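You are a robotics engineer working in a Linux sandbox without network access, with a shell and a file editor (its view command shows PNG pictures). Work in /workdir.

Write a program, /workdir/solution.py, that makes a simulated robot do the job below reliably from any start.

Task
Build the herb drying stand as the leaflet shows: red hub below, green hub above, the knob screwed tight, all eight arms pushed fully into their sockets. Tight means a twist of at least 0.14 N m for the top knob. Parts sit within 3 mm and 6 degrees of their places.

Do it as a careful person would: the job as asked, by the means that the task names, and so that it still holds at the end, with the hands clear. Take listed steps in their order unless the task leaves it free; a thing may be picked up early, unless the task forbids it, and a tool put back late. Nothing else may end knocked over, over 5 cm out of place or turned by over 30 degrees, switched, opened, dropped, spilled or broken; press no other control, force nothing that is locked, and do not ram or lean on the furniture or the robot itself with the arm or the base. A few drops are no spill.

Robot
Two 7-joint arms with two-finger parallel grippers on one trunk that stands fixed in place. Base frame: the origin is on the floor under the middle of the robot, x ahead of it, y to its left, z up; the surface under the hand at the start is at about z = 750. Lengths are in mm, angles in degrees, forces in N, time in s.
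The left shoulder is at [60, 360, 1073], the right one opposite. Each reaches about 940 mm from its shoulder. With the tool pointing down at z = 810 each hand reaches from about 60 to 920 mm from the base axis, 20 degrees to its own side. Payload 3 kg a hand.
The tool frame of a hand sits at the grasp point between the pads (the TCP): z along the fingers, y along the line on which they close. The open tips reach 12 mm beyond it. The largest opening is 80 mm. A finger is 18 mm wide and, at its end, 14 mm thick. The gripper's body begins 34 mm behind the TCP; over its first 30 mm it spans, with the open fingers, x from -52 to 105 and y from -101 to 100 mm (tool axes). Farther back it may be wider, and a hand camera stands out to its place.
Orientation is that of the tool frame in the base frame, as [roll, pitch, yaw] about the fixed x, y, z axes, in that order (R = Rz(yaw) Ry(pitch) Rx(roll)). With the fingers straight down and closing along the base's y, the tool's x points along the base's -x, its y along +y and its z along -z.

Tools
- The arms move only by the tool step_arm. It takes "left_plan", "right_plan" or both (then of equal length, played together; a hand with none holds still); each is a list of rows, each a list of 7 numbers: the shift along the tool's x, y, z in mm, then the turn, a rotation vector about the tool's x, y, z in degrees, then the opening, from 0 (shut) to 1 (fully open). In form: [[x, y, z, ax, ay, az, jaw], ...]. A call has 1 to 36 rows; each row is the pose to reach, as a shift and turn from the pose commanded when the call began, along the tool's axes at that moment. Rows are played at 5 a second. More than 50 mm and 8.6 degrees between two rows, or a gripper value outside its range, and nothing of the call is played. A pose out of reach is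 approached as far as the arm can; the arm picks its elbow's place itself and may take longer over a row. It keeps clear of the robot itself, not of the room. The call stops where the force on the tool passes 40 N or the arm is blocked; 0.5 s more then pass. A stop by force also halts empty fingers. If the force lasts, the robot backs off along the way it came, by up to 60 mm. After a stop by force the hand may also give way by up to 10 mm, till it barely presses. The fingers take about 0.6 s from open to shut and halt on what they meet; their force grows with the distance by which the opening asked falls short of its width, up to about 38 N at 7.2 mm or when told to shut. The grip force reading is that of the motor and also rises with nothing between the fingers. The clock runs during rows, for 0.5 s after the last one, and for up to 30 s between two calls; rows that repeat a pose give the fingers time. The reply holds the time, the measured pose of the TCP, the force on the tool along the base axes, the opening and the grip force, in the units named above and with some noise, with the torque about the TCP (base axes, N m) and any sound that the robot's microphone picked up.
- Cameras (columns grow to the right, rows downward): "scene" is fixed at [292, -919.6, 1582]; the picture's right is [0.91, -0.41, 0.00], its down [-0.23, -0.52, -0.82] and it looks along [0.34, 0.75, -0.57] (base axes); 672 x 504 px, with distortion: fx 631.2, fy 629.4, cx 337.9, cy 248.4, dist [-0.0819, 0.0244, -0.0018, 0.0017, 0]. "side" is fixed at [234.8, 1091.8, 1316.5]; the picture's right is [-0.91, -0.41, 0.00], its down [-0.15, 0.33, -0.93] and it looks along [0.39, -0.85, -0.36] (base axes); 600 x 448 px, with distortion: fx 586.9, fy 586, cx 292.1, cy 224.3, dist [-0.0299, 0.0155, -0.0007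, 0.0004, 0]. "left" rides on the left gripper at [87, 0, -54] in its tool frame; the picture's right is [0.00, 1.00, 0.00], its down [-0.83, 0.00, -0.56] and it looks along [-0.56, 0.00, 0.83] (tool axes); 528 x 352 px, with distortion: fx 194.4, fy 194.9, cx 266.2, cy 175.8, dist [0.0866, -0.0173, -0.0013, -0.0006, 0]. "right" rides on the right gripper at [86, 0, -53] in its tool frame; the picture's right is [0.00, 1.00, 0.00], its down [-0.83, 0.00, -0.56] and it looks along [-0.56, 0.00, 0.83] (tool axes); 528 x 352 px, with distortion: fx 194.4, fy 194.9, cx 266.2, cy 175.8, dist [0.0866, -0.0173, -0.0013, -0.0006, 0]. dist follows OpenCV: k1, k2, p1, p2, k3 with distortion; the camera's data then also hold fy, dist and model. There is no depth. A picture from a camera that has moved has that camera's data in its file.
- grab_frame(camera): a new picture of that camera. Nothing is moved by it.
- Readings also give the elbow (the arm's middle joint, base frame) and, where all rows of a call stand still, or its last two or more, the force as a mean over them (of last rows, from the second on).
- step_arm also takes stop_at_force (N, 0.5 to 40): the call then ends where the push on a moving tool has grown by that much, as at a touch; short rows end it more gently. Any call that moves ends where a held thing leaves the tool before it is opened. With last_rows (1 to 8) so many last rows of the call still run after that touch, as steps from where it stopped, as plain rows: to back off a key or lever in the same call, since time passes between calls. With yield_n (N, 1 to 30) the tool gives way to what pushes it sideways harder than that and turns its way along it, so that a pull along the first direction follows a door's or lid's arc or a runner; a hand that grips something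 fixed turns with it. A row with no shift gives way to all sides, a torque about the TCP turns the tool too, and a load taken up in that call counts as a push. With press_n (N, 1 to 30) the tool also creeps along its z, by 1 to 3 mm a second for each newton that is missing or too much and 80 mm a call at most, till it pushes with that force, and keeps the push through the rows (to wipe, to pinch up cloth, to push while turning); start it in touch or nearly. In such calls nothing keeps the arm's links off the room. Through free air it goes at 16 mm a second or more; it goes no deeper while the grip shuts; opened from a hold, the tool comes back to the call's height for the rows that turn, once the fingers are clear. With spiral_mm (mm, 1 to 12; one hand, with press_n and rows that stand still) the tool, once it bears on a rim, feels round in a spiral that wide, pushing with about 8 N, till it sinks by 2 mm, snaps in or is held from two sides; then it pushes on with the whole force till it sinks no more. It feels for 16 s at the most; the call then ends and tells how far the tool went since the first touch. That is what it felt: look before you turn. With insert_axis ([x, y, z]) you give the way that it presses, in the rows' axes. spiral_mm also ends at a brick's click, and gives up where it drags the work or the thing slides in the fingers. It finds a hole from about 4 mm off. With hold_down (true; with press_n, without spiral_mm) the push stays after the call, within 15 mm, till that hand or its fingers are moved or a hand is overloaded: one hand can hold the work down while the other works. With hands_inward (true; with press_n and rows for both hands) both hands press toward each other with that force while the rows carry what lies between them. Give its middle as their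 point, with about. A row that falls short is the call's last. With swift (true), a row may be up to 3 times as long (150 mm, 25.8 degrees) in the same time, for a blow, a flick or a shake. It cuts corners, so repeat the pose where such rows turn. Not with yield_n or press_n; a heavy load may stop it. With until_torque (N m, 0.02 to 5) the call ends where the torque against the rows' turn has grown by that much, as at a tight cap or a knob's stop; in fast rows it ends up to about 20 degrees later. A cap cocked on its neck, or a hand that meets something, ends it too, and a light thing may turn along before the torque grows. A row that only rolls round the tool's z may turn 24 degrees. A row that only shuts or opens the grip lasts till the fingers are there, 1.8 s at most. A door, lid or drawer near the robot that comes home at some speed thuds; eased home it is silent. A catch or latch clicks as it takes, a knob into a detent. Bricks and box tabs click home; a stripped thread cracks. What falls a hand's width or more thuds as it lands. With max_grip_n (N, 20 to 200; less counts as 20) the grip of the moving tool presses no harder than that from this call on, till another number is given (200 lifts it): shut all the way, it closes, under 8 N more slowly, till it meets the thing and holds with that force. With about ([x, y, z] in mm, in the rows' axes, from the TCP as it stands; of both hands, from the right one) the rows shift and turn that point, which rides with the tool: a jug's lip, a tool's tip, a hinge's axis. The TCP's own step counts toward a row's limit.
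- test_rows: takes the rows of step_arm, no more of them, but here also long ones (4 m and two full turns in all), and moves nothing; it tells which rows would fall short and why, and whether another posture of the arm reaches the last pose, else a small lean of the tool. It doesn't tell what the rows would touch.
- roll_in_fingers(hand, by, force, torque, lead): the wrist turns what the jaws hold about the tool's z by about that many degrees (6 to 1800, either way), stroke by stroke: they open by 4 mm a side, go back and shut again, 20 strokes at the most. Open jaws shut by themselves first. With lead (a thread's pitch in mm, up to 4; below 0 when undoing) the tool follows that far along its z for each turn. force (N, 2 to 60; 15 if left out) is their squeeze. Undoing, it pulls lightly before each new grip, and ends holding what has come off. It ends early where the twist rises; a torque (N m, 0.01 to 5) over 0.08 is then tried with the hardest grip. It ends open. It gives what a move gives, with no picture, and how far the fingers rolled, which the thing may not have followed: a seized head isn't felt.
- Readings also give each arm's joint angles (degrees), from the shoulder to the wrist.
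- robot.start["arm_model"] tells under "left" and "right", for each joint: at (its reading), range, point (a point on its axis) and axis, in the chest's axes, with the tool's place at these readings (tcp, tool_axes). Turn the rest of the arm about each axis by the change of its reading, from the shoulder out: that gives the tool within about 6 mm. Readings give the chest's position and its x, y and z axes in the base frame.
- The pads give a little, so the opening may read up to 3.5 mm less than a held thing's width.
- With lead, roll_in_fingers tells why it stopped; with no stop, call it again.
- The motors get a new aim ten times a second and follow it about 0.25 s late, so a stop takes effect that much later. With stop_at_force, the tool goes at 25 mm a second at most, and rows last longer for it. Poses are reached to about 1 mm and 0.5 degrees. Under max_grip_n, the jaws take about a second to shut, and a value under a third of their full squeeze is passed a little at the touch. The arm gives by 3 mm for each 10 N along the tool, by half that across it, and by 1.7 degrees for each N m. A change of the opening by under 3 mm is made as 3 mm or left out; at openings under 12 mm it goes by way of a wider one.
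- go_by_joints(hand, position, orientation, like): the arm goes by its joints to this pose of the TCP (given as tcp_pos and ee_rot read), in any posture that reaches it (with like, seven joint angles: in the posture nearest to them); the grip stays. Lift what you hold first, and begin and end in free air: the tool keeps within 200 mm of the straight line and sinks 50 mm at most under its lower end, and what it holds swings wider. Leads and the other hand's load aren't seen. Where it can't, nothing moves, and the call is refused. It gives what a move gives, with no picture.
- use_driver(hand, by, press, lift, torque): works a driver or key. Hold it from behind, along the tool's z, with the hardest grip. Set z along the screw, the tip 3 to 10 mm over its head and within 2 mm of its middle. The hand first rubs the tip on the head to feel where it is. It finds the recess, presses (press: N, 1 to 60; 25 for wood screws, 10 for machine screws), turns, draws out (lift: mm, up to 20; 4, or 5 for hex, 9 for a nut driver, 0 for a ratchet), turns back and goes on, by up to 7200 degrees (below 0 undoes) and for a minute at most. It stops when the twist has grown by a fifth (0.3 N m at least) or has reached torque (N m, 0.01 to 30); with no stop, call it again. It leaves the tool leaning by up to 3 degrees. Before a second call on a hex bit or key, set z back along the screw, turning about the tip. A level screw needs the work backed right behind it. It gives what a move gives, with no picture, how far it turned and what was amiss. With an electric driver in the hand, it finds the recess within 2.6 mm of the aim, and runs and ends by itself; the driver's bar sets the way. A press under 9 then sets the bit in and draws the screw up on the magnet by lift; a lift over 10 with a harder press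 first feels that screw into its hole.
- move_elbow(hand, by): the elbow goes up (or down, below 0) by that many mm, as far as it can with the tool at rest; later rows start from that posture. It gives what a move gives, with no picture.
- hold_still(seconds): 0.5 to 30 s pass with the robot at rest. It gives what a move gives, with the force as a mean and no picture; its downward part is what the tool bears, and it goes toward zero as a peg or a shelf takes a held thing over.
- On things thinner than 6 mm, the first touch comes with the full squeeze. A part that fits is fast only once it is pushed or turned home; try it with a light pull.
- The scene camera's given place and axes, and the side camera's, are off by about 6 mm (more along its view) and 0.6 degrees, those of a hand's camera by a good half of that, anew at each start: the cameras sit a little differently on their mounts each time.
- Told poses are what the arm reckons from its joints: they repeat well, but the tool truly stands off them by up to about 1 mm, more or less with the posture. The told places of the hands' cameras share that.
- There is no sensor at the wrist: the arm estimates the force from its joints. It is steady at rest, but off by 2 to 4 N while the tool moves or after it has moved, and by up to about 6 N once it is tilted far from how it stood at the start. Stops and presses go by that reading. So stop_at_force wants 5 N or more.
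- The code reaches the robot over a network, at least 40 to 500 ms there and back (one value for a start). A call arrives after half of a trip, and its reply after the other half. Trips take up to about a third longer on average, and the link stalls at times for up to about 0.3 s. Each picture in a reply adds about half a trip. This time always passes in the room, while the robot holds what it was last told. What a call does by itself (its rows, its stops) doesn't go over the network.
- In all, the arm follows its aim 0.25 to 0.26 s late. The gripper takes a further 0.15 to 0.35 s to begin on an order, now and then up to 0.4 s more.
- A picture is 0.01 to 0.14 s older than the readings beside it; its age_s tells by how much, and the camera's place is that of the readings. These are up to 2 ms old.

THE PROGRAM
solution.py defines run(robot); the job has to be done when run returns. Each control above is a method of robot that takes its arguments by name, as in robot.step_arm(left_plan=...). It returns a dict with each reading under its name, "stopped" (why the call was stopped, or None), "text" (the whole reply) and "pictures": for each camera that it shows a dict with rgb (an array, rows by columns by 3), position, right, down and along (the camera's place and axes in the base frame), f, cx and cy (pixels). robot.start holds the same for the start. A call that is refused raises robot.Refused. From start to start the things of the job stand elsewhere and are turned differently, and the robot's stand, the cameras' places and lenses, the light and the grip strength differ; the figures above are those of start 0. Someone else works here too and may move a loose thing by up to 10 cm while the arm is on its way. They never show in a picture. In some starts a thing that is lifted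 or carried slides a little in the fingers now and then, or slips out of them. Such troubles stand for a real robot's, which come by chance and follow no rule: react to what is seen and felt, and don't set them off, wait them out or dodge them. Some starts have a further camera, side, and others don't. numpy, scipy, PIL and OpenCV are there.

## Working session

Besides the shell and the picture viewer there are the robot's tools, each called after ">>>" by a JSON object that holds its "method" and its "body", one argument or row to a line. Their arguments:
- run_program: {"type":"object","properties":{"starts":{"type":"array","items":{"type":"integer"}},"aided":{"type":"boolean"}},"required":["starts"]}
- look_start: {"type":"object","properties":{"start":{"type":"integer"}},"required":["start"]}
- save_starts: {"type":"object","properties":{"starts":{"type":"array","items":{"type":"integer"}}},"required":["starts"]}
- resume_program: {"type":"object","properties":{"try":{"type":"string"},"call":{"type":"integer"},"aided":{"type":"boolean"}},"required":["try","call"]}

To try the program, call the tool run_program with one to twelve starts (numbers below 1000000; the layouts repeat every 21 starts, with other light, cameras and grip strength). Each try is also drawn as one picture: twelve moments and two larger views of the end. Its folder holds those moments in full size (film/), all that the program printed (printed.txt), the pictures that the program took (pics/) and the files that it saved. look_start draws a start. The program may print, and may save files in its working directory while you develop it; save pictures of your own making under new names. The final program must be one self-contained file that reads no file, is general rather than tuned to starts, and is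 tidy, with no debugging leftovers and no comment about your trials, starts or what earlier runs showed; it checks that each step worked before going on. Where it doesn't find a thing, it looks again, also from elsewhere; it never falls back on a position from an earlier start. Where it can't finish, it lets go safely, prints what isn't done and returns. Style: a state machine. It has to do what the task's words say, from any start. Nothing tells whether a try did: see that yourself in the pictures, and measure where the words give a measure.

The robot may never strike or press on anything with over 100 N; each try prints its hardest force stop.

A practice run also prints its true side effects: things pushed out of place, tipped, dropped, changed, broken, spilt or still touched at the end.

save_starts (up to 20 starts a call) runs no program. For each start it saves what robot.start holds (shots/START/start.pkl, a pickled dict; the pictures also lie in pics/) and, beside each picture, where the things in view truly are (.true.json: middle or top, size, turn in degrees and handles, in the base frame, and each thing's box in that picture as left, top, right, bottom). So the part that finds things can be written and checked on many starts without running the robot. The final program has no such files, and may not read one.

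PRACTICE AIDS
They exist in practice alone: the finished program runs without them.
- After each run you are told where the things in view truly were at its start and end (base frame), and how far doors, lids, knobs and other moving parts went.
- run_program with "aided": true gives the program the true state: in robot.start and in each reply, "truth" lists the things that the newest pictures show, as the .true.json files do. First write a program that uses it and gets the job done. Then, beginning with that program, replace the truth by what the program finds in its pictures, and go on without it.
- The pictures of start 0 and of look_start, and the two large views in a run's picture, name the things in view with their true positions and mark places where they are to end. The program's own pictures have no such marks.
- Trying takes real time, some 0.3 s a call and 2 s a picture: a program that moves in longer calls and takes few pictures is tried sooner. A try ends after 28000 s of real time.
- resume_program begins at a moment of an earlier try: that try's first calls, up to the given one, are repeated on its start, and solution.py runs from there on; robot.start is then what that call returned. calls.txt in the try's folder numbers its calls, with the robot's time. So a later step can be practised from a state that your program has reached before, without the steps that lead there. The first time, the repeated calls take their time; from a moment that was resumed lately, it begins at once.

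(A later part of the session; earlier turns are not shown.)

```bash
cd /workdir && awk '/== put_in post/{g=1} /post: in place/{g=0} g' runs/032_start41/log.txt | grep -v "stock" | cut -c1-250 | head -70; echo; awk '/== put_in spacer/{g=1} /spacer: in place/{g=0} g' runs/032_start15/log.txt | grep -v "stock\|measure foot\|measure post" | cut -c1-250 | head -70
```

```text
[ 518| 196.8|c62|v18] == put_in post
[ 528| 205.7|c67|v19]   measure post [19] 0.92 [113] [ 0.03 -0.02 -0.28  0.2  -0.17 -0.07]
[ 529| 205.7|c67|v19]   fit [19] foot [0.0] [0] [0. 0. 0. 0. 0. 0.] post [0.92] [113] [ 0.   -0.   -0.01  0.01 -0.01 -0.  ]
[ 529| 205.7|c67|v19]   gauge doubt 1.63
[ 532| 208.1|c69|v20]   fit [20] foot [0.0] [0] [0. 0. 0. 0. 0. 0.] post [0.93] [114] [ 0.11 -0.   -0.07 -0.23  0.02  0.02]
[ 532| 208.1|c69|v20]   gauge doubt 1.616
[ 547| 208.1|c69|v20]   vantage right n6 far234 rise40 head174 lean36 15.2s
[ 568| 218.3|c73|v21]   measure foot [20, 21] 0.49 [  0 117] [ 1.53  1.42 -0.31  0.07 -0.12  0.53]
[ 569| 218.3|c73|v21]   fit [20, 21] foot [0.0, 0.42] [  0 116] [ 1.55  1.71 -0.18 -0.02 -0.01  0.34] post [0.94, 0.93] [114 113] [ 0.04  0.06  0.22  0.02  0.16 -0.03]
[ 569| 218.3|c73|v21] PRINT put_in: the foot and the post are not clearly seen together
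[ 569| 218.3|c73|v21] == recover post
[ 578| 228.8|c75|v21]   vantage right n6 far191 rise60 head116 lean35 2.4s
[ 581| 232.0|c77|v22]   measure foot [22] 0.93 [216] [-2.28 -1.15  0.36 -0.7  -0.14 -1.24]
[ 581| 232.0|c77|v22]   measure foot [22] 0.93 [216] [-0.16 -0.02  0.28 -0.48 -0.33 -0.24]
[ 584| 232.0|c77|v22]   vantage right n5 far190 rise56 head-105 lean12 2.9s
[ 588| 236.8|c79|v23]   measure foot [22, 23] 0.85 [216 218] [-0.14 -0.61  0.07  0.09  0.31 -0.47]
[ 589| 236.8|c79|v23]   measure foot [22, 23] 0.86 [216 218] [-0.03 -0.03  0.11 -0.04 -0.03 -0.1 ]
[ 591| 236.8|c79|v23]   vantage right n6 far191 rise44 head-174 lean11 2.7s
[ 596| 241.4|c81|v24]   measure foot [22, 23, 24] 0.82 [216 218 202] [ 0.12  0.29 -0.17  0.49 -0.19  0.18]
[ 597| 241.4|c81|v24]   measure foot [22, 23, 24] 0.82 [216 218 202] [ 0.07  0.05 -0.16  0.41 -0.39  0.06]
[ 597| 241.4|c81|v24] == put_in post
[ 608| 252.3|c86|v25]   measure post [25] 0.94 [113] [-0.38 -0.04 -0.19  0.45 -0.32 -0.08]
[ 608| 252.3|c86|v25]   fit [25] foot [0.0] [0] [0. 0. 0. 0. 0. 0.] post [0.94] [113] [-0.02 -0.01 -0.    0.02  0.   -0.  ]
[ 608| 252.3|c86|v25]   gauge doubt 1.632
[ 611| 254.5|c88|v26]   fit [26] foot [0.0] [0] [0. 0. 0. 0. 0. 0.] post [0.93] [112] [ 0.11 -0.   -0.06 -0.04 -0.   -0.01]
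[ 611| 254.5|c88|v26]   gauge doubt 1.618
[ 623| 254.5|c88|v26]   vantage right n6 far231 rise33 head167 lean28 12.1s
[ 637| 262.6|c91|v27]   measure foot [26, 27] 0.46 [  0 135] [ 2.41  0.98 -0.03  0.12 -0.13  0.84]
[ 638| 262.6|c91|v27]   fit [26, 27] foot [0.0, 0.39] [  0 138] [ 2.72  1.5  -0.09  0.03  0.03  0.76] post [0.94, 0.94] [113 104] [ 0.03 -0.04  0.31  0.28  0.19 -0.02]
[ 638| 262.6|c91|v27] PRINT put_in: the foot and the post are not clearly seen together
[ 638| 262.6|c91|v27] == recover post
[ 652| 272.7|c94|v27]   vantage right n6 far191 rise68 head-48 lean11 6.7s
[ 655| 276.8|c96|v28]   measure foot [28] 0.92 [205] [-1.95 -1.62  0.28 -0.08  0.52 -0.58]
[ 655| 276.8|c96|v28]   measure foot [28] 0.92 [205] [-0.12 -0.08  0.24  0.46  0.29  0.02]
[ 662| 276.8|c96|v28]   vantage right n6 far192 rise56 head-150 lean4 7.0s
[ 667| 282.8|c98|v29]   measure foot [28, 29] 0.84 [206 218] [-0.16  0.21 -0.09  0.23 -0.24 -0.1 ]
[ 668| 282.8|c98|v29]   measure foot [28, 29] 0.84 [206 218] [ 0.    0.    0.01  0.53 -0.1  -0.06]
[ 672| 282.8|c98|v29]   vantage right n6 far193 rise56 head119 lean5 4.2s
[ 677| 287.9|c100|v30]   measure foot [28, 29, 30] 0.85 [207 218 220] [ 0.03 -0.09  0.11 -0.08 -0.05  0.06]
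[ 678| 287.9|c100|v30]   measure foot [28, 29, 30] 0.85 [207 218 220] [-0.01 -0.02  0.13  0.35 -0.13 -0.  ]
[ 678| 287.9|c100|v30] == put_in post
[ 687| 299.7|c105|v31]   measure post [31] 0.92 [113] [-0.37  0.02 -0.27 -0.29 -0.25 -0.  ]
[ 688| 299.7|c105|v31]   fit [31] foot [0.0] [0] [0. 0. 0. 0. 0. 0.] post [0.93] [113] [-0.01  0.01 -0.02 -0.02 -0.01  0.  ]
[ 688| 299.7|c105|v31]   gauge doubt 1.635
[ 691| 301.9|c107|v32]   fit [32] foot [0.0] [0] [0. 0. 0. 0. 0. 0.] post [0.94] [112] [ 0.06  0.   -0.04 -0.09 -0.02  0.01]
[ 691| 301.9|c107|v32]   gauge doubt 1.618
[ 707| 301.9|c107|v32]   vantage right n6 far212 rise36 head-162 lean18 16.4s
[ 728| 311.7|c110|v33]   measure foot [32, 33] 0.60 [  0 125] [ 0.33  1.12 -0.32  0.47 -0.31  0.68]
[ 729| 311.7|c110|v33]   fit [32, 33] foot [0.0, 0.57] [  0 125] [-0.49  1.53 -0.23  0.45 -0.36  0.7 ] post [0.94, 0.95] [114  72] [-0.01 -0.07  0.45  0.15  0.3  -0.01]
[ 729| 311.7|c110|v33]   gauge doubt 0.634
[ 749| 311.7|c110|v33]   vantage right n6 far210 rise34 head-95 lean38 20.8s
[ 777| 324.5|c113|v34]   measure foot [32, 33, 34] 0.67 [  0 125 110] [-0.1  -0.21 -0.39  0.4   0.2  -0.21]
[ 778| 324.5|c113|v34]   fit [32, 33, 34] foot [0.0, 0.58, 0.77] [  0 124 109] [ 0.17  0.35 -0.5   0.42  0.31 -0.24] post [0.94, 0.95, 1.0] [114  72 110] [ 0.12  0.22  0.05 -0.13  0.03 -0.01]
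[ 778| 324.5|c113|v34]   gauge doubt 0.206
[ 808| 331.5|c116|v36]   measure foot [33, 35, 36] 0.68 [125 105   0] [ 0.   -0.01 -0.37  0.11  0.08 -0.14]
[ 809| 331.5|c116|v36]   fit [33, 35, 36] foot [0.57, 0.79, 0.0] [125 104   0] [-0.21  0.06 -0.17  0.12  0.2  -0.3 ] post [0.95, 0.96, 0.93] [ 72 113 114] [-0.18 -0.06  0.02  0.17 -0.02  0.01]
[ 809| 331.5|c116|v36]   gauge doubt 0.204
[ 815| 339.1|c119|v38]   measure foot [37, 38] 0.78 [ 0 78] [-0.8   1.46 -0.18 -0.53  0.14 -0.  ]
[ 816| 339.1|c119|v38]   fit [37, 38] foot [0.0, 0.74] [ 0 77] [-0.16  1.74 -0.01 -0.44  0.09 -0.  ] post [0.95, 0.97] [114  96] [-0.15  0.13  0.01 -0.19 -0.15 -0.02]
[ 816| 339.1|c119|v38]   height 15.6 told 15.8 F [ 0.6  1.1 -2.7]
[ 823| 343.3|c122|v40]   measure foot [39, 40] 0.80 [ 0 75] [-1.12  1.47 -0.16 -0.57  0.07 -0.  ]
[ 824| 343.3|c122|v40]   fit [39, 40] foot [0.0, 0.77] [ 0 74] [-0.7   2.14 -0.16 -0.6  -0.06 -0.  ] post [0.95, 0.96] [114 100] [ 0.2   0.08  0.33  0.24  0.08 -0.07]
[ 824| 343.3|c122|v40]   height 1.3 told 1.0 F [0.1 0.  0.7]
[ 846| 348.0|c126|v42]   measure foot [41, 42] 0.38 [ 78 141] [-0.52  0.05  0.4  -0.82  0.08  0.11]
[ 847| 348.0|c126|v42]   measure post [41, 42] 0.90 [180 128] [-0.82 -0.27  0.81 -0.21  0.64  0.06]

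[ 889| 357.3|c157|v50] == put_in spacer
[ 904| 362.9|c161|v51]   measure spacer [51] 0.78 [95] [-0.4   0.18  0.21 -0.27  0.56 -0.28]
[ 905| 362.9|c161|v51]   fit [51] post [0.0] [0] [0. 0. 0. 0. 0. 0.] spacer [0.76] [87] [ 0.95  0.05 -0.46  0.01 -0.83  0.01]
[ 905| 362.9|c161|v51]   gauge doubt 3.188
[ 908| 365.1|c163|v52]   fit [52] post [0.0] [0] [0. 0. 0. 0. 0. 0.] spacer [0.76] [88] [-0.21  0.    0.07  0.09  0.05  0.09]
[ 908| 365.1|c163|v52]   gauge doubt 3.136
[ 917| 365.1|c163|v52]   vantage left n6 far173 rise4 head113 lean59 9.7s
[ 927| 371.2|c166|v53]   measure spacer [52, 53] 0.76 [88 85] [-0.58 -0.04  0.39 -0.    0.02 -0.  ]
[ 927| 371.2|c166|v53]   fit [52, 53] post [0.0, 0.95] [  0 108] [ 1.52 -1.38  0.8   0.01 -0.43  0.92] spacer [0.78, 0.66] [ 86 110] [-1.33 -0.16  0.72  0.24  0.38  0.25]
[ 927| 371.2|c166|v53]   gauge doubt 1.588
[ 938| 371.2|c166|v53]   vantage left n6 far147 rise-3 head72 lean67 11.1s
[ 949| 379.8|c169|v54]   fit [52, 53, 54] post [0.0, 0.93, 0.9] [  0 105  68] [ 0.39 -0.47  0.17 -0.37  0.19  0.06] spacer [0.78, 0.65, 0.92] [ 88 110  94] [ 0.22  0.09 -0.03 -0.07  0.15 -0.08]
[ 949| 379.8|c169|v54]   gauge doubt 0.491
[ 955| 381.5|c172|v56]   fit [53, 55, 56] post [0.96, 0.91, 0.0] [106  68   0] [ 0.07 -0.27  0.19 -0.06  0.02 -0.1 ] spacer [0.66, 0.91, 0.79] [110  95  87] [ 0.08  0.05  0.06 -0.12 -0.15 -0.13]
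[ 955| 381.5|c172|v56]   gauge doubt 0.483
[ 958| 381.5|c173|v56]   STOP step_arm stopped in row 12 (right hand): the force on the tool changed by as much as was asked; the commanded pose now lies on the row's line, as far along as the tool got [array([-0.6,  1. ,  0.6]), array([0.5, 1.4, 1.1
[ 961| 385.5|c175|v58]   fit [57, 58] post [0.92, 0.0] [62  0] [ 0.05 -0.27  0.   -0.1  -0.04 -0.74] spacer [0.82, 0.81] [73 88] [ 0.59 -0.04 -0.4   0.12 -0.2   0.12]
[ 961| 385.5|c175|v58]   height 56.0 told 55.2 F [0.5 1.4 1.1]
[ 969| 390.5|c179|v60]   fit [59, 60] post [0.94, 0.0] [70  0] [-0.05 -0.4   0.25 -0.16 -0.27 -0.6 ] spacer [0.88, 0.8] [94 88] [ 0.41 -0.03 -0.24  0.05 -0.25  0.05]
[ 969| 390.5|c179|v60]   gauge doubt 1.718
[ 972| 390.5|c180|v60]   STOP step_arm stopped in row 13 (right hand): the force on the tool changed by as much as was asked; the commanded pose now lies on the row's line, as far along as the tool got [array([-1.2,  1.4,  1. ]), array([0.8, 2. , 1.7
[ 975| 394.5|c182|v62]   fit [61, 62] post [0.88, 0.0] [62  0] [ 0.05  0.03  0.    0.04  0.02 -0.33] spacer [0.78, 0.79] [88 86] [-0.02  0.07 -0.07  0.05  0.34  0.05]
[ 975| 394.5|c182|v62]   height 55.9 told 55.9 F [0.8 2.  1.7]
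[ 982| 399.5|c186|v64]   fit [63, 64] post [0.93, 0.0] [70  0] [ 0.04  0.13  0.02 -0.01 -0.07 -0.48] spacer [0.9, 0.79] [90 87] [ 0.06  0.03 -0.11 -0.03  0.11 -0.03]
[ 982| 399.5|c186|v64]   gauge doubt 1.714
[ 986| 399.5|c187|v64]   STOP step_arm stopped in row 13 (right hand): the force on the tool changed by as much as was asked; the commanded pose now lies on the row's line, as far along as the tool got [array([-1.1,  1.4,  1.1]), array([1.3, 0. , 0.4
[ 988| 403.3|c189|v66]   fit [65, 66] post [0.91, 0.0] [62  0] [ 0.02  0.04  0.    0.08 -0.04 -0.27] spacer [0.82, 0.8] [89 87] [ 0.05  0.06 -0.03 -0.15  0.15 -0.16]
[ 988| 403.3|c189|v66]   height 55.5 told 55.5 F [1.3 0.  0.4]
[ 991| 406.9|c190|v66] PRINT put_in: the spacer does not go in
[ 991| 406.9|c190|v66] == recover spacer
[1010| 413.9|c193|v66]   vantage left n6 far220 rise55 head73 lean17 9.9s
[1027| 417.8|c195|v67]   vantage left n6 far205 rise51 head-138 lean29 11.3s
[1050| 424.1|c198|v68]   vantage left n6 far204 rise38 head126 lean30 11.6s
[1066| 433.2|c202|v69]   in joint red 0.94 -0.6
[1066| 433.2|c202|v69] == put_in spacer
[1078| 445.0|c208|v70]   measure spacer [70] 0.87 [88] [ 0.64 -0.05 -0.64 -0.32 -0.07 -0.34]
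[1079| 445.0|c208|v70]   fit [70] post [0.0] [0] [0. 0. 0. 0. 0. 0.] spacer [0.87] [87] [ 0.05  0.   -0.04 -0.06 -0.04 -0.07]
[1079| 445.0|c208|v70]   gauge doubt 3.223
[1082| 447.1|c210|v71]   fit [71] post [0.0] [0] [0. 0. 0. 0. 0. 0.] spacer [0.86] [87] [ 0.08  0.   -0.06  0.01  0.    0.01]
[1082| 447.1|c210|v71]   gauge doubt 3.149
[1091| 447.1|c210|v71]   vantage left n6 far255 rise-15 head130 lean91 8.6s
[1098| 453.9|c212|v72]   fit [71, 72] post [0.0, 0.99] [  0 187] [-0.1   0.98 -0.56  0.06 -0.07  1.26] spacer [0.9, 0.9] [95 90] [-0.38 -0.19  0.53  0.37  0.78  0.38]
[1098| 453.9|c212|v72]   gauge doubt 1.648
[1114| 453.9|c212|v72]   vantage left n6 far223 rise-13 head74 lean89 15.5s
[1122| 460.0|c214|v73]   fit [71, 72, 73] post [0.0, 0.99, 0.99] [  0 187  52] [ 0.04  0.36 -0.65  0.21 -0.12  0.3 ] spacer [0.91, 0.93, 0.87] [102  95  89] [-0.46  0.    0.39  0.16  0.4   0.16]
[1122| 460.0|c214|v73]   gauge doubt 0.394
[1127| 462.1|c217|v75]   fit [72, 74, 75] post [0.99, 0.97, 0.0] [182  52   0] [-0.02  0.05 -0.23  0.01 -0.    0.15] spacer [0.93, 0.85, 0.92] [ 97  82 103] [-0.19  0.    0.12  0.04  0.09  0.04]
[1127| 462.1|c217|v75]   gauge doubt 0.394
[1133| 466.2|c220|v77]   fit [76, 77] post [0.98, 0.0] [40  0] [-0.25 -0.49 -0.   -0.1  -0.5  -0.2 ] spacer [0.81, 0.9] [ 63 100] [ 0.05  0.05 -0.35  0.19 -0.36  0.19]
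[1133| 466.2|c220|v77]   height 48.1 told 47.8 F [ 0.2 -2.3 -3. ]
[1139| 470.0|c223|v79]   fit [78, 79] post [0.76, 0.96] [16 21] [-0.1  -0.24  0.28 -0.2  -0.18 -1.97] spacer [0.81, 0.84] [65 97] [-0.2   0.03 -0.14  0.12 -0.33  0.12]
[1139| 470.0|c223|v79]   height 24.2 told 24.5 F [ 1.7 -1.8 -2.9]
[1143| 473.2|c227|v81]   measure spacer [80, 81] 0.95 [38 59] [-0.13  0.1  -0.14  0.22 -0.05  0.  ]
```

```bash
cd /workdir && awk '/red arm 4: in/{g=1} /green arm 1: in/{g=0} g' runs/032_start15/log.txt | grep -v "stock\|measure foot\|measure post\|vantage" | cut -c1-250 | head -40; echo; awk '/red arm 4: in/{g=1} /== put_in green arm 2/{g=0} g' runs/032_start30/log.txt | grep -v "stock\|measure foot\|measure post" | cut -c1-250 | head -70
```

```text
[2653|1186.9|c489|v175] PRINT red arm 4: in place
[2653|1186.9|c489|v175] == fetch green arm 1
[2710|1186.9|c489|v175]   plan arm [722.67 144.98 773.  ] left c6.4 w11.1 lean100 z84 tilt10/38 gc0.0
[2773|1186.9|c489|v175]   plan arm [629.54 144.36 772.86] left c6.5 w11.1 lean100 z84 tilt10/38 gc0.0
[2817|1186.9|c489|v175]   plan arm [ 679.01 -344.5   773.19] right c7.1 w11.1 lean110 z84 tilt20/45 gc0.0
[2862|1186.9|c489|v175]   plan arm [ 632.67 -345.61  773.01] right c7.2 w11.1 lean110 z84 tilt20/45 gc0.0
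[2918|1236.6|c498|v176]   measure arm [176] 1.00 [104] [-0.2   1.06  0.08 -0.   -0.04  0.11]
[2925|1236.6|c498|v176]   located arm [723.8  145.2  773.08] [ 0. -1.  0.]
[2978|1236.6|c498|v176]   plan arm [723.8  145.2  773.08] left c6.4 w11.1 lean100 z84 tilt10/38 gc0.0
[2990|1256.0|c502|v177]   measure arm [176, 177] 1.00 [104 111] [ 0.51  0.36 -0.32  0.   -0.09  0.  ]
[2992|1260.6|c505|v177]   took 10.7 35.7
[2995|1263.2|c507|v178]   measure arm [178] 0.88 [69] [ 0.9   0.27 -0.2  -0.1   1.21  0.22]
[2995|1263.2|c507|v178] == put_in green arm 1
[3041|1278.0|c512|v178] PRINT put_in: the green arm 1 could not be put in as it was held
[3041|1278.0|c512|v178] == recover green arm 1
[3156|1312.0|c524|v181]   in joint red arm 4 0.89 -0.5
[3165|1312.0|c524|v181]   in joint red arm 3 0.91 0.1
[3169|1312.0|c524|v181]   in joint red arm 2 0.96 0.0
[3179|1312.0|c524|v181]   in joint red arm 1 0.75 0.3
[3189|1312.0|c524|v181]   in joint green arm 1 0.32 -0.0
[3189|1312.0|c524|v181] == fetch green arm 1
[3237|1312.0|c524|v181]   plan arm [690.03 261.33 771.74] left c7.0 w11.1 lean100 z84 tilt10/39 gc0.0
[3298|1312.0|c524|v181]   plan arm [629.54 144.36 772.86] left c6.1 w11.1 lean100 z84 tilt10/39 gc0.0
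[3342|1312.0|c524|v181]   plan arm [ 679.01 -344.5   773.19] right c7.1 w11.1 lean110 z84 tilt20/45 gc0.0
[3395|1312.0|c524|v181]   plan arm [ 632.67 -345.61  773.01] right c7.2 w11.1 lean110 z84 tilt20/45 gc0.0
[3434|1356.0|c530|v182]   measure arm [182] 0.98 [106] [-0.84  2.99 -0.02  0.    0.27  0.51]
[3442|1356.0|c530|v182]   located arm [632.72 145.45 773.01] [ 0. -1. -0.]
[3494|1356.0|c530|v182]   plan arm [632.72 145.45 773.01] left c6.1 w11.1 lean100 z84 tilt10/39 gc0.0
[3501|1373.2|c533|v183]   measure arm [182, 183] 0.98 [107 109] [ 0.64 -0.11 -0.38  0.04  0.4  -0.  ]
[3504|1377.9|c536|v183]   took 10.8 36.0
[3507|1380.5|c538|v184]   measure arm [184] 0.87 [67] [ 0.61  0.22 -0.24 -0.08  0.25  0.18]
[3507|1380.5|c538|v184] == put_in green arm 1
[3517|1385.8|c541|v185]   measure arm [185] 0.90 [65] [-0.82  0.05 -0.65 -0.02 -1.96  0.02]
[3518|1385.8|c541|v185]   fit [185] green [0.0] [0] [0. 0. 0. 0. 0. 0.] arm [0.83] [63] [ 1.07  0.02  0.1  -0.    0.07 -0.01]
[3518|1385.8|c541|v185]   gauge doubt 3.458
[3521|1387.8|c543|v186]   fit [186] green [0.0] [0] [0. 0. 0. 0. 0. 0.] arm [0.85] [65] [-0.62 -0.01 -0.22  0.   -0.23  0.  ]
[3521|1387.8|c543|v186]   gauge doubt 3.322
[3547|1396.8|c546|v187]   fit [186, 187] green [0.0, 0.93] [  0 152] [-0.49  0.06  0.17 -0.24  0.18  0.98] arm [0.84, 0.78] [67 98] [ 0.05  0.02  0.7   0.    1.24 -0.02]
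[3547|1396.8|c546|v187]   gauge doubt 0.716
[3576|1402.9|c548|v188]   fit [186, 187, 188] green [0.0, 0.94, 0.92] [  0 153 151] [ 0.63 -0.53 -0.25 -0.23 -0.25 -0.17] arm [0.84, 0.79, 0.91] [66 97 99] [-0.21  0.05  0.02 -0.01  0.02  0.  ]

[2317|1104.2|c425|v153] PRINT red arm 4: in place
[2317|1104.2|c425|v153] == fetch green arm 1
[2363|1104.2|c425|v153]   plan arm [676.75 195.28 772.73] left c3.4 w11.1 lean80 z58 tilt10/29 gc0.0
[2401|1104.2|c425|v153]   plan arm [630.16 195.15 772.51] left c3.5 w11.1 lean80 z58 tilt10/29 gc0.0
[2437|1130.9|c427|v153]   vantage left n6 far129 rise69 head77 lean2 26.2s
[2453|1146.6|c433|v154]   measure arm [154] 0.96 [115] [ 1.03  1.    0.19 -0.    0.    0.19]
[2460|1146.6|c433|v154]   located arm [677.82 194.17 773.2 ] [ 0. -1. -0.]
[2509|1146.6|c433|v154]   plan arm [677.82 194.17 773.2 ] left c3.2 w11.1 lean80 z58 tilt10/29 gc0.0
[2518|1165.7|c437|v155]   measure arm [154, 155] 0.98 [115 119] [ 0.25  0.06  0.13 -0.04 -0.03  0.  ]
[2521|1170.9|c440|v155]   took 10.6 38.7
[2524|1173.6|c442|v156]   measure arm [156] 0.99 [77] [ 0.52 -0.16 -1.06  0.06  1.62 -0.1 ]
[2524|1173.6|c442|v156] == put_in green arm 1
[2535|1178.3|c445|v157]   measure arm [157] 0.80 [77] [-0.44  0.02  1.19 -0.01 -0.42  0.06]
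[2536|1178.3|c445|v157]   measure arm [157] 0.79 [77] [-0.24  0.03  0.56 -0.01 -0.07  0.01]
[2537|1178.3|c445|v157]   fit [157] green [0.96] [33] [-0.11  0.26 -0.19 -0.23  0.03 -0.44] arm [0.77] [75] [-0.23  0.01  0.45 -0.01 -0.29  0.02]
[2537|1178.3|c445|v157]   gauge doubt 1.92
[2540|1181.0|c447|v158]   measure arm [158] 0.82 [75] [-0.71  0.19  1.59 -0.09 -2.13  0.22]
[2540|1181.0|c447|v158]   fit [158] green [0.96] [41] [-0.1   0.02 -0.42  0.14  0.11 -0.26] arm [0.84] [74] [-0.75  0.17  1.47 -0.09 -2.39  0.25]
[2540|1181.0|c447|v158]   gauge doubt 1.477
[2559|1181.0|c447|v158]   vantage right n6 far230 rise10 head-69 lean51 18.1s
[2567|1189.3|c450|v159]   fit [158, 159] green [0.91, 0.93] [ 41 168] [-1.07 -0.91 -0.43 -0.11  0.28  0.83] arm [0.81, 0.96] [ 77 100] [ 1.14 -0.06 -1.9   0.07  1.62 -0.21]
[2567|1189.3|c450|v159]   gauge doubt 0.334
[2583|1189.3|c450|v159]   vantage right n6 far246 rise21 head-71 lean56 15.6s
[2591|1194.7|c452|v160]   fit [158, 159, 160] green [0.9, 0.94, 0.92] [ 41 167 174] [-1.34 -0.38 -0.11 -0.11  0.41 -0.12] arm [0.8, 0.95, 0.89] [ 77 100 101] [ 0.06  0.    0.03  0.    0.15 -0.01]
[2591|1194.7|c452|v160]   gauge doubt 0.272
[2598|1196.9|c455|v162]   fit [159, 161, 162] green [0.94, 0.92, 0.84] [164 174  44] [-0.78 -0.23 -0.19 -0.05  0.19  0.11] arm [0.94, 0.82, 0.79] [100 101  76] [ 0.07 -0.04 -0.07  0.02 -0.06 -0.04]
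[2598|1196.9|c455|v162]   gauge doubt 0.272
[2605|1200.4|c458|v164]   fit [163, 164] green [0.79, 0.87] [ 59 152] [-0.59  0.43  0.59 -0.09 -0.13  0.18] arm [0.87, 0.82] [59 89] [-2.78 -0.01 -1.04  0.01  0.53 -0.05]
[2605|1200.4|c458|v164]   height 14.9 told 11.0 F [-0.3  1.7 -1.9]
[2612|1203.7|c461|v166]   fit [165, 166] green [0.71, 0.87] [ 79 152] [-0.15  0.72  0.29 -0.06  0.09  0.26] arm [0.89, 0.76] [48 79] [-0.41 -0.11 -0.67  0.03  0.35  0.01]
[2612|1203.7|c461|v166]   height -0.4 told -1.4 F [ 1.3  0.  -1.5]
[2618|1207.7|c465|v168]   measure green [167, 168] 0.86 [107 172] [-0.38  0.51  0.05  0.02  0.14  0.27]
[2622|1207.7|c465|v168]   measure arm [167, 168] 0.49 [88 97] [-0.24  0.1   0.16  1.41 -0.8  -0.  ]
[2622|1207.7|c465|v168] PRINT put_in: the green arm 1 is not seen in its place
[2622|1207.7|c465|v168] == recover green arm 1
[2646|1214.2|c467|v168]   vantage right n6 far225 rise62 head-93 lean23 21.5s
[2686|1222.1|c470|v169]   vantage right n6 far213 rise48 head113 lean39 22.0s
[2730|1232.9|c473|v170]   vantage right n6 far239 rise43 head-166 lean11 22.1s
[2765|1246.3|c476|v171]   in joint red arm 4 0.93 0.3
[2773|1246.3|c476|v171]   in joint red arm 3 0.83 0.0
[2777|1246.3|c476|v171]   in joint red arm 2 0.95 0.3
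[2785|1246.3|c476|v171]   in joint red arm 1 0.85 0.7
[2790|1246.3|c476|v171]   in joint green arm 1 0.72 0.0
[2790|1246.3|c476|v171] == fetch green arm 2
[2827|1246.3|c476|v171]   plan arm [630.16 195.15 772.51] left c2.3 w11.1 lean70 z58 tilt20/29 gc0.0
[2859|1269.4|c478|v171]   vantage left n6 far129 rise64 head122 lean1 21.9s
[2865|1280.9|c482|v172]   measure arm [172] 0.99 [102] [1.11 1.32 0.13 0.   0.12 0.05]
[2873|1280.9|c482|v172]   located arm [631.57 193.97 773.13] [-0. -1. -0.]
[2907|1280.9|c482|v172]   plan arm [631.57 193.97 773.13] left c1.8 w11.1 lean70 z58 tilt20/29 gc0.0
[2914|1294.3|c486|v173]   measure arm [172, 173] 0.96 [103 116] [ 0.55  0.09  0.12  0.12 -0.35  0.  ]
[2917|1299.5|c489|v173]   took 10.8 38.1
[2920|1302.2|c491|v174]   measure arm [174] 0.91 [73] [ 0.05 -0.11 -1.18  0.02  0.01  0.03]
```

```bash
cd /workdir && wc -l src/*.py && cat src/a_geometry.py src/b_shape.py src/c_parts.py
```

```text
    76 src/a_geometry.py
   129 src/b_shape.py
   112 src/c_parts.py
   253 src/d_vision.py
    90 src/e_arm.py
    76 src/f_rig.py
   187 src/g_room.py
   187 src/h_find.py
   199 src/i_plan.py
   238 src/j_bench.py
   442 src/k_skills.py
   203 src/l_job.py
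  2192 total
from collections import Counter
from contextlib import suppress
from functools import lru_cache
from itertools import product
from operator import itemgetter
from typing import NamedTuple

import cv2
import numpy as np
from scipy.sparse.csgraph import dijkstra
from scipy.spatial import cKDTree
from scipy.spatial.distance import cdist
from scipy.spatial.transform import Rotation

X, Y, Z = np.eye(3)
first = itemgetter(0)
inverse = np.linalg.inv


# ----------------------------------------------------------------------------
# Poses: 4 x 4 matrices, lengths in mm, angles in degrees
# ----------------------------------------------------------------------------

def unit(v):
    v = np.asarray(v, float)
    return v / np.maximum(np.linalg.norm(v, axis=-1, keepdims=True), 1e-12)


def pose(place=(0, 0, 0), axes=None):
    T = np.eye(4)
    T[:3, 3] = place
    if axes is not None:
        T[:3, :3] = axes
    return T


def shift(x=0.0, y=0.0, z=0.0):
    return pose((x, y, z))


def turn(axis, degrees=1.0):
    return pose(axes=Rotation.from_rotvec(np.asarray(axis, float) * degrees, degrees=True).as_matrix())


def nudge(step):
    """The pose of a shift and a rotation vector."""
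    return pose(step[:3]) @ turn(step[3:])


def between(A, B):
    """Shift and rotation vector that lead from pose A to pose B, in A's axes."""
    T = inverse(A) @ B
    return np.r_[T[:3, 3], Rotation.from_matrix(T[:3, :3]).as_rotvec(degrees=True)]


def apply(T, points):
    return np.asarray(points, float) @ T[:3, :3].T + T[:3, 3]


def angle(a, b):
    return np.degrees(np.arccos(np.clip(unit(a) @ unit(b), -1, 1)))


def heading(v):
    return np.degrees(np.arctan2(v[1], v[0]))


def wrap(degrees, period=360.0):
    return (degrees + period / 2) % period - period / 2


def frame(place, z, x):
    """The pose whose z axis is z and whose x axis is as near to x as can be."""
    z = unit(z)
    y = unit(np.cross(z, x))
    return pose(place, np.column_stack([np.cross(y, z), y, z]))


# ----------------------------------------------------------------------------
# Shapes: solids that hide things, and the edges that they show in a picture
# ----------------------------------------------------------------------------

CREASE, HOLE, SMOOTH = 0, 1, 2   # a smooth edge shows only as part of the outline


class Shape:
    def __init__(self, colour, spacing=2.0, roughness=0.0):
        self.colour = colour
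        self.spacing = spacing           # of the edge points
        self.roughness = roughness       # how far the real outline strays from this one
        self.marks = np.zeros((0, 10))   # point, tangent, way into the hole, kind
        self.rings = np.zeros((0, 8))    # centre, axis, radius, slope
        self.cones = np.zeros((0, 9))    # base, axis, length, radius, slope
        self.boxes = np.zeros((0, 15))   # centre, three axes, half sizes

    def _steps(self, length, least=1):
        n = max(least, int(round(length / self.spacing)))
        return (np.arange(n) + 0.5) / n

    def _mark(self, T, points, tangents, inward, kind):
        R = T[:3, :3].T
        rows = np.column_stack([apply(T, points), tangents @ R, inward @ R, np.full(len(points), kind)])
        self.marks = np.vstack([self.marks, rows])

    def line(self, T, a, b, kind=CREASE, inward=Z):
        a, b = np.asarray(a, float), np.asarray(b, float)
        spacing = 0.5 if kind == HOLE else 1.0
        s = 0.08 + 0.84 * self._steps(np.linalg.norm(b - a) / spacing, 2)[:, None]
        self._mark(T, a + s * (b - a), np.tile(unit(b - a), (len(s), 1)), np.tile(inward, (len(s), 1)), kind)

    def circle(self, T, z, r, kind=CREASE):
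        a = 2 * np.pi * self._steps(2 * np.pi * r, 12)
        out = np.column_stack([np.cos(a), np.sin(a), 0 * a])
        self._mark(T, r * out + z * Z, np.cross(Z, out), -out, kind)

    def square_hole(self, T, z, half):
        for k in range(4):
            self.line(T @ turn(Z, 90 * k), (half, -half, z), (half, half, z), HOLE, -X)

    def turned(self, T, profile, sharp=(), smooth=(), outline=True):
        """A solid of revolution about T's z from (z, radius) pairs; sharp and smooth list those that show as rims."""
        for (z0, r0), (z1, r1) in zip(profile, profile[1:]):
            if z1 - z0 < 1e-6:
                continue
            slope = (r1 - r0) / (z1 - z0)
            self.cones = np.vstack([self.cones, np.r_[apply(T, z0 * Z), T[:3, 2], z1 - z0, r0, slope]])
            for s in self._steps(z1 - z0) if outline else ():
                ring = np.r_[apply(T, (z0 + s * (z1 - z0)) * Z), T[:3, 2], r0 + s * (r1 - r0), slope]
                self.rings = np.vstack([self.rings, ring])
        for k in sharp:
            self.circle(T, *profile[k])
        for k in smooth:
            self.circle(T, *profile[k], SMOOTH)

    def block(self, T, low, high, edges=True):
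        low, high = np.asarray(low, float), np.asarray(high, float)
        self.boxes = np.vstack([self.boxes, np.r_[apply(T, (low + high) / 2), T[:3, :3].T.ravel(), (high - low) / 2]])
        for k in range(3) if edges else ():
            for u in (low, high):
                for v in (low, high):
                    a = low.copy()
                    a[(k + 1) % 3], a[(k + 2) % 3] = u[(k + 1) % 3], v[(k + 2) % 3]
                    b = a.copy()
                    b[k] = high[k]
                    self.line(T, a, b)

    def edges(self, eye):
        """Edge points as seen from eye (own frame): rows like marks, and which of them exist."""
        centre, axis, r, slope = self.rings[:, :3], self.rings[:, 3:6], self.rings[:, 6:7], self.rings[:, 7:]
        d = centre - eye
        along = np.sum(d * axis, 1, keepdims=True)
        across = d - along * axis
        cos = (slope * along - r) / np.maximum(np.linalg.norm(across, axis=1, keepdims=True), 1e-6)
        real = np.abs(cos[:, 0]) < 0.98
        cos = np.clip(cos, -1, 1)
        rows = [self.marks]
        for sign in (1, -1):
            out = cos * unit(across) + sign * np.sqrt(1 - cos ** 2) * np.cross(axis, unit(across))
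            rows.append(np.column_stack([centre + r * out, unit(axis + slope * out), -out, 0 * r]))
        return np.vstack(rows), np.r_[np.ones(len(self.marks), bool), real, real]

    def hit(self, eye, rays, reach, grow=0.0):
        """Which of the unit rays from eye meet the shape within reach, the shape grown by some mm."""
        found = np.zeros(len(rays), bool)
        reach = np.broadcast_to(reach, len(rays))[:, None]
        if len(self.cones):
            axis, length, radius, slope = self.cones[:, 3:6], *self.cones[:, 6:].T
            e = eye - self.cones[:, :3]
            z0 = np.sum(e * axis, 1)
            dz = rays @ axis.T
            dz = np.where(np.abs(dz) < 1e-9, 1e-9, dz)
            ta, tb = (-grow - z0) / dz, (length + grow - z0) / dz
            t0, t1 = np.maximum(np.minimum(ta, tb), 0), np.minimum(np.maximum(ta, tb), reach)
            r0 = radius + grow * np.hypot(1, slope) + slope * z0
            a = 1 - dz ** 2 * (1 + slope ** 2)
            b = rays @ e.T - z0 * dz - r0 * slope * dz
            c = np.sum(e * e, 1) - z0 ** 2 - r0 ** 2
            mid = np.minimum(np.maximum(-b / np.where(np.abs(a) < 1e-9, 1e-9, a), t0), t1)
            inside = np.min([(a * t + 2 * b) * t + c for t in (t0, t1, mid)], axis=0) < 0
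            found |= np.any(inside & (t0 < t1) & (length + 2 * grow > 0), 1)
        for box in self.boxes:
            axes, half = box[3:12].reshape(3, 3), box[12:] + grow
            e, d = axes @ (eye - box[:3]), rays @ axes.T
            d = np.where(np.abs(d) < 1e-9, 1e-9, d)
            ta, tb = (-half - e) / d, (half - e) / d
            found |= np.maximum(np.minimum(ta, tb).max(1), 0) < np.minimum(np.maximum(ta, tb).min(1), reach[:, 0])
        return found

    def cloud(self, spacing=6.0):
        """Points all over the surface."""
        def spread(low, high):
            return np.linspace(low, high, int(np.ceil((high - low) / spacing)) + 1)
        points = []
        for cone in self.cones:
            length, radius, slope = cone[6:]
            T = frame(cone[:3], cone[3:6], X + 0.37 * Y + 0.11 * Z)
            for z in spread(0, length * np.hypot(1, slope)) / np.hypot(1, slope):
                r = radius + slope * z
                a = spread(0, 2 * np.pi * r)[1:] / r
                points.append(apply(T, np.column_stack([r * np.cos(a), r * np.sin(a), z + 0 * a])))
        for box in self.boxes:
            grid = np.stack(np.meshgrid(*[spread(-h, h) for h in box[12:]]), -1).reshape(-1, 3)
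            skin = grid[np.any(np.abs(grid) > box[12:] - 1e-6, 1)]
            points.append(box[:3] + skin @ box[3:12].reshape(3, 3))
        return np.vstack(points)


# ----------------------------------------------------------------------------
# The kit and the gripper. Each part's z is its axis, its origin at its lower end.
# ----------------------------------------------------------------------------

HERE = np.eye(4)
HUBS = ("red", "green")
ARM_LENGTH = 130.0
SOCKET_RISE = 15.0
SOCKET_DEPTH = 18.3
POST_SQUARE_TOP, POST_TOP = 209.0, 221.0
SEAT = {"post": 6.0, "red": 133.0, "spacer": 159.0, "green": 189.0, "knob": 215.0}   # heights over the foot's sole


def socket(hub, k):
    """The mouth of a hub's socket in the hub's frame: z points out of it, x upward."""
    bearing = 90 * k + (45 if hub == "green" else 0)
    return turn(Z, bearing) @ shift(z=6.0) @ turn(Y, 90 - SOCKET_RISE) @ turn(Z, 180) @ shift(z=40.0)


def foot_shape():
    s = Shape("iron", 3.0)
    s.turned(HERE, [(0, 60.3), (3.5, 60.3), (14, 28), (20, 20.7), (28, 20.7)], sharp=(0, 1, 4))
    s.square_hole(HERE, 28, 9.1)
    return s


def post_shape():
    s = Shape("wood")
    s.block(HERE, (-8.9, -8.9, 0), (8.9, 8.9, 22))
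    s.turned(HERE, [(22, 15), (34, 15), (40, 11.2), (68, 12.6), (109.5, 10.6), (115.3, 15), (127, 15)], sharp=(0, 6))
    s.block(HERE, (-7, -7, 127), (7, 7, POST_SQUARE_TOP))
    s.turned(HERE, [(POST_SQUARE_TOP, 2.7), (POST_TOP, 2.7)], outline=False)
    return s


def hub_shape(colour):
    s = Shape(colour, 2.0, 0.2)
    s.turned(HERE, [(0, 16.9), (26, 16.9)], sharp=(0, 1))
    for z in (0, 26):
        s.square_hole(HERE, z, 7.25)
    for k in range(4):
        s.turned(socket(colour, k), [(-25, 9.25), (0, 9.25)], sharp=(1,))
        s.circle(socket(colour, k), 0, 6.25, HOLE)
    return s


def spacer_shape():
    s = Shape("brown")
    s.turned(HERE, [(0, 14.9), (30, 14.9)], sharp=(0, 1))
    for z in (0, 30):
        s.circle(HERE, z, 10.45, HOLE)
    return s


def knob_shape():
    s = Shape("brass", 1.5, 0.45)
    collar = [(0, 13), (3.6, 13), (3.6, 9), (10.2, 9)]
    head = [(10.2, 11.8), (14.5, 14.4), (23, 14.7), (27, 12.2), (30.5, 8.2), (34.2, 0.5)]
    s.turned(HERE, collar + head, sharp=(0,), smooth=(1, 4, 5, 6, 7, 8))
    return s


def arm_shape():
    s = Shape("wood", 2.5)
    s.turned(HERE, [(0, 5.2), (0.8, 6), (ARM_LENGTH - 0.8, 6), (ARM_LENGTH, 5.2)], sharp=(0, 3))
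    return s


def rest_shape():
    s = Shape("wood")
    s.block(HERE, (-14, -14, -5), (1, 14, 5), edges=False)
    return s


def gripper_shape(width, camera=True):
    """The hand in its tool frame; the first two boxes are the finger tips."""
    s = Shape("rubber", 1.0)
    for low, high in (((-9.5, 0, -7), (9.5, 14, 12)), ((-10, 7, -22), (10, 22, -7)), ((-11, 3, -34), (11, 27, -22))):
        for T in (HERE, turn(Z, 180)):
            s.block(T @ shift(y=width / 2), low, high, edges=False)
    s.block(HERE, (-22, -96, -45), (22, 96, -34), edges=False)
    s.block(HERE, (-31, -102, -100), (31, 102, -45), edges=False)
    s.block(HERE, (-53, -20, -82), (-31, 20, -38), edges=False)
    s.block(HERE, (-55, -55, -160), (55, 55, -100), edges=False)
    if camera:
        s.block(HERE, (68, -15, -78), (108, 15, -38), edges=False)
        s.block(HERE, (31, -6, -92), (70, 6, -58), edges=False)
    return s


SHAPES = {"foot": foot_shape(), "post": post_shape(), "red": hub_shape("red"), "green": hub_shape("green"),
          "spacer": spacer_shape(), "knob": knob_shape(), "arm": arm_shape(), "rest": rest_shape()}
CLOUDS = {kind: shape.cloud() for kind, shape in SHAPES.items()}
MIDDLE = {"foot": 10.0, "post": 100.0, "red": 13.0, "green": 13.0, "spacer": 15.0, "knob": 17.0,
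          "arm": ARM_LENGTH / 2, "rest": 0.0}


class Body:
    """A thing and its pose: in the base frame, or in the tool frame of the hand that holds it."""

    def __init__(self, kind, T, hand=None, shape=None):
        self.kind, self.T, self.hand = kind, T, hand
        self.shape = shape or SHAPES[kind]

    def placed(self, tools):
        return self.T if self.hand is None else tools[self.hand] @ self.T

    @property
    def middle(self):
        return apply(self.T, MIDDLE[self.kind] * Z)
```

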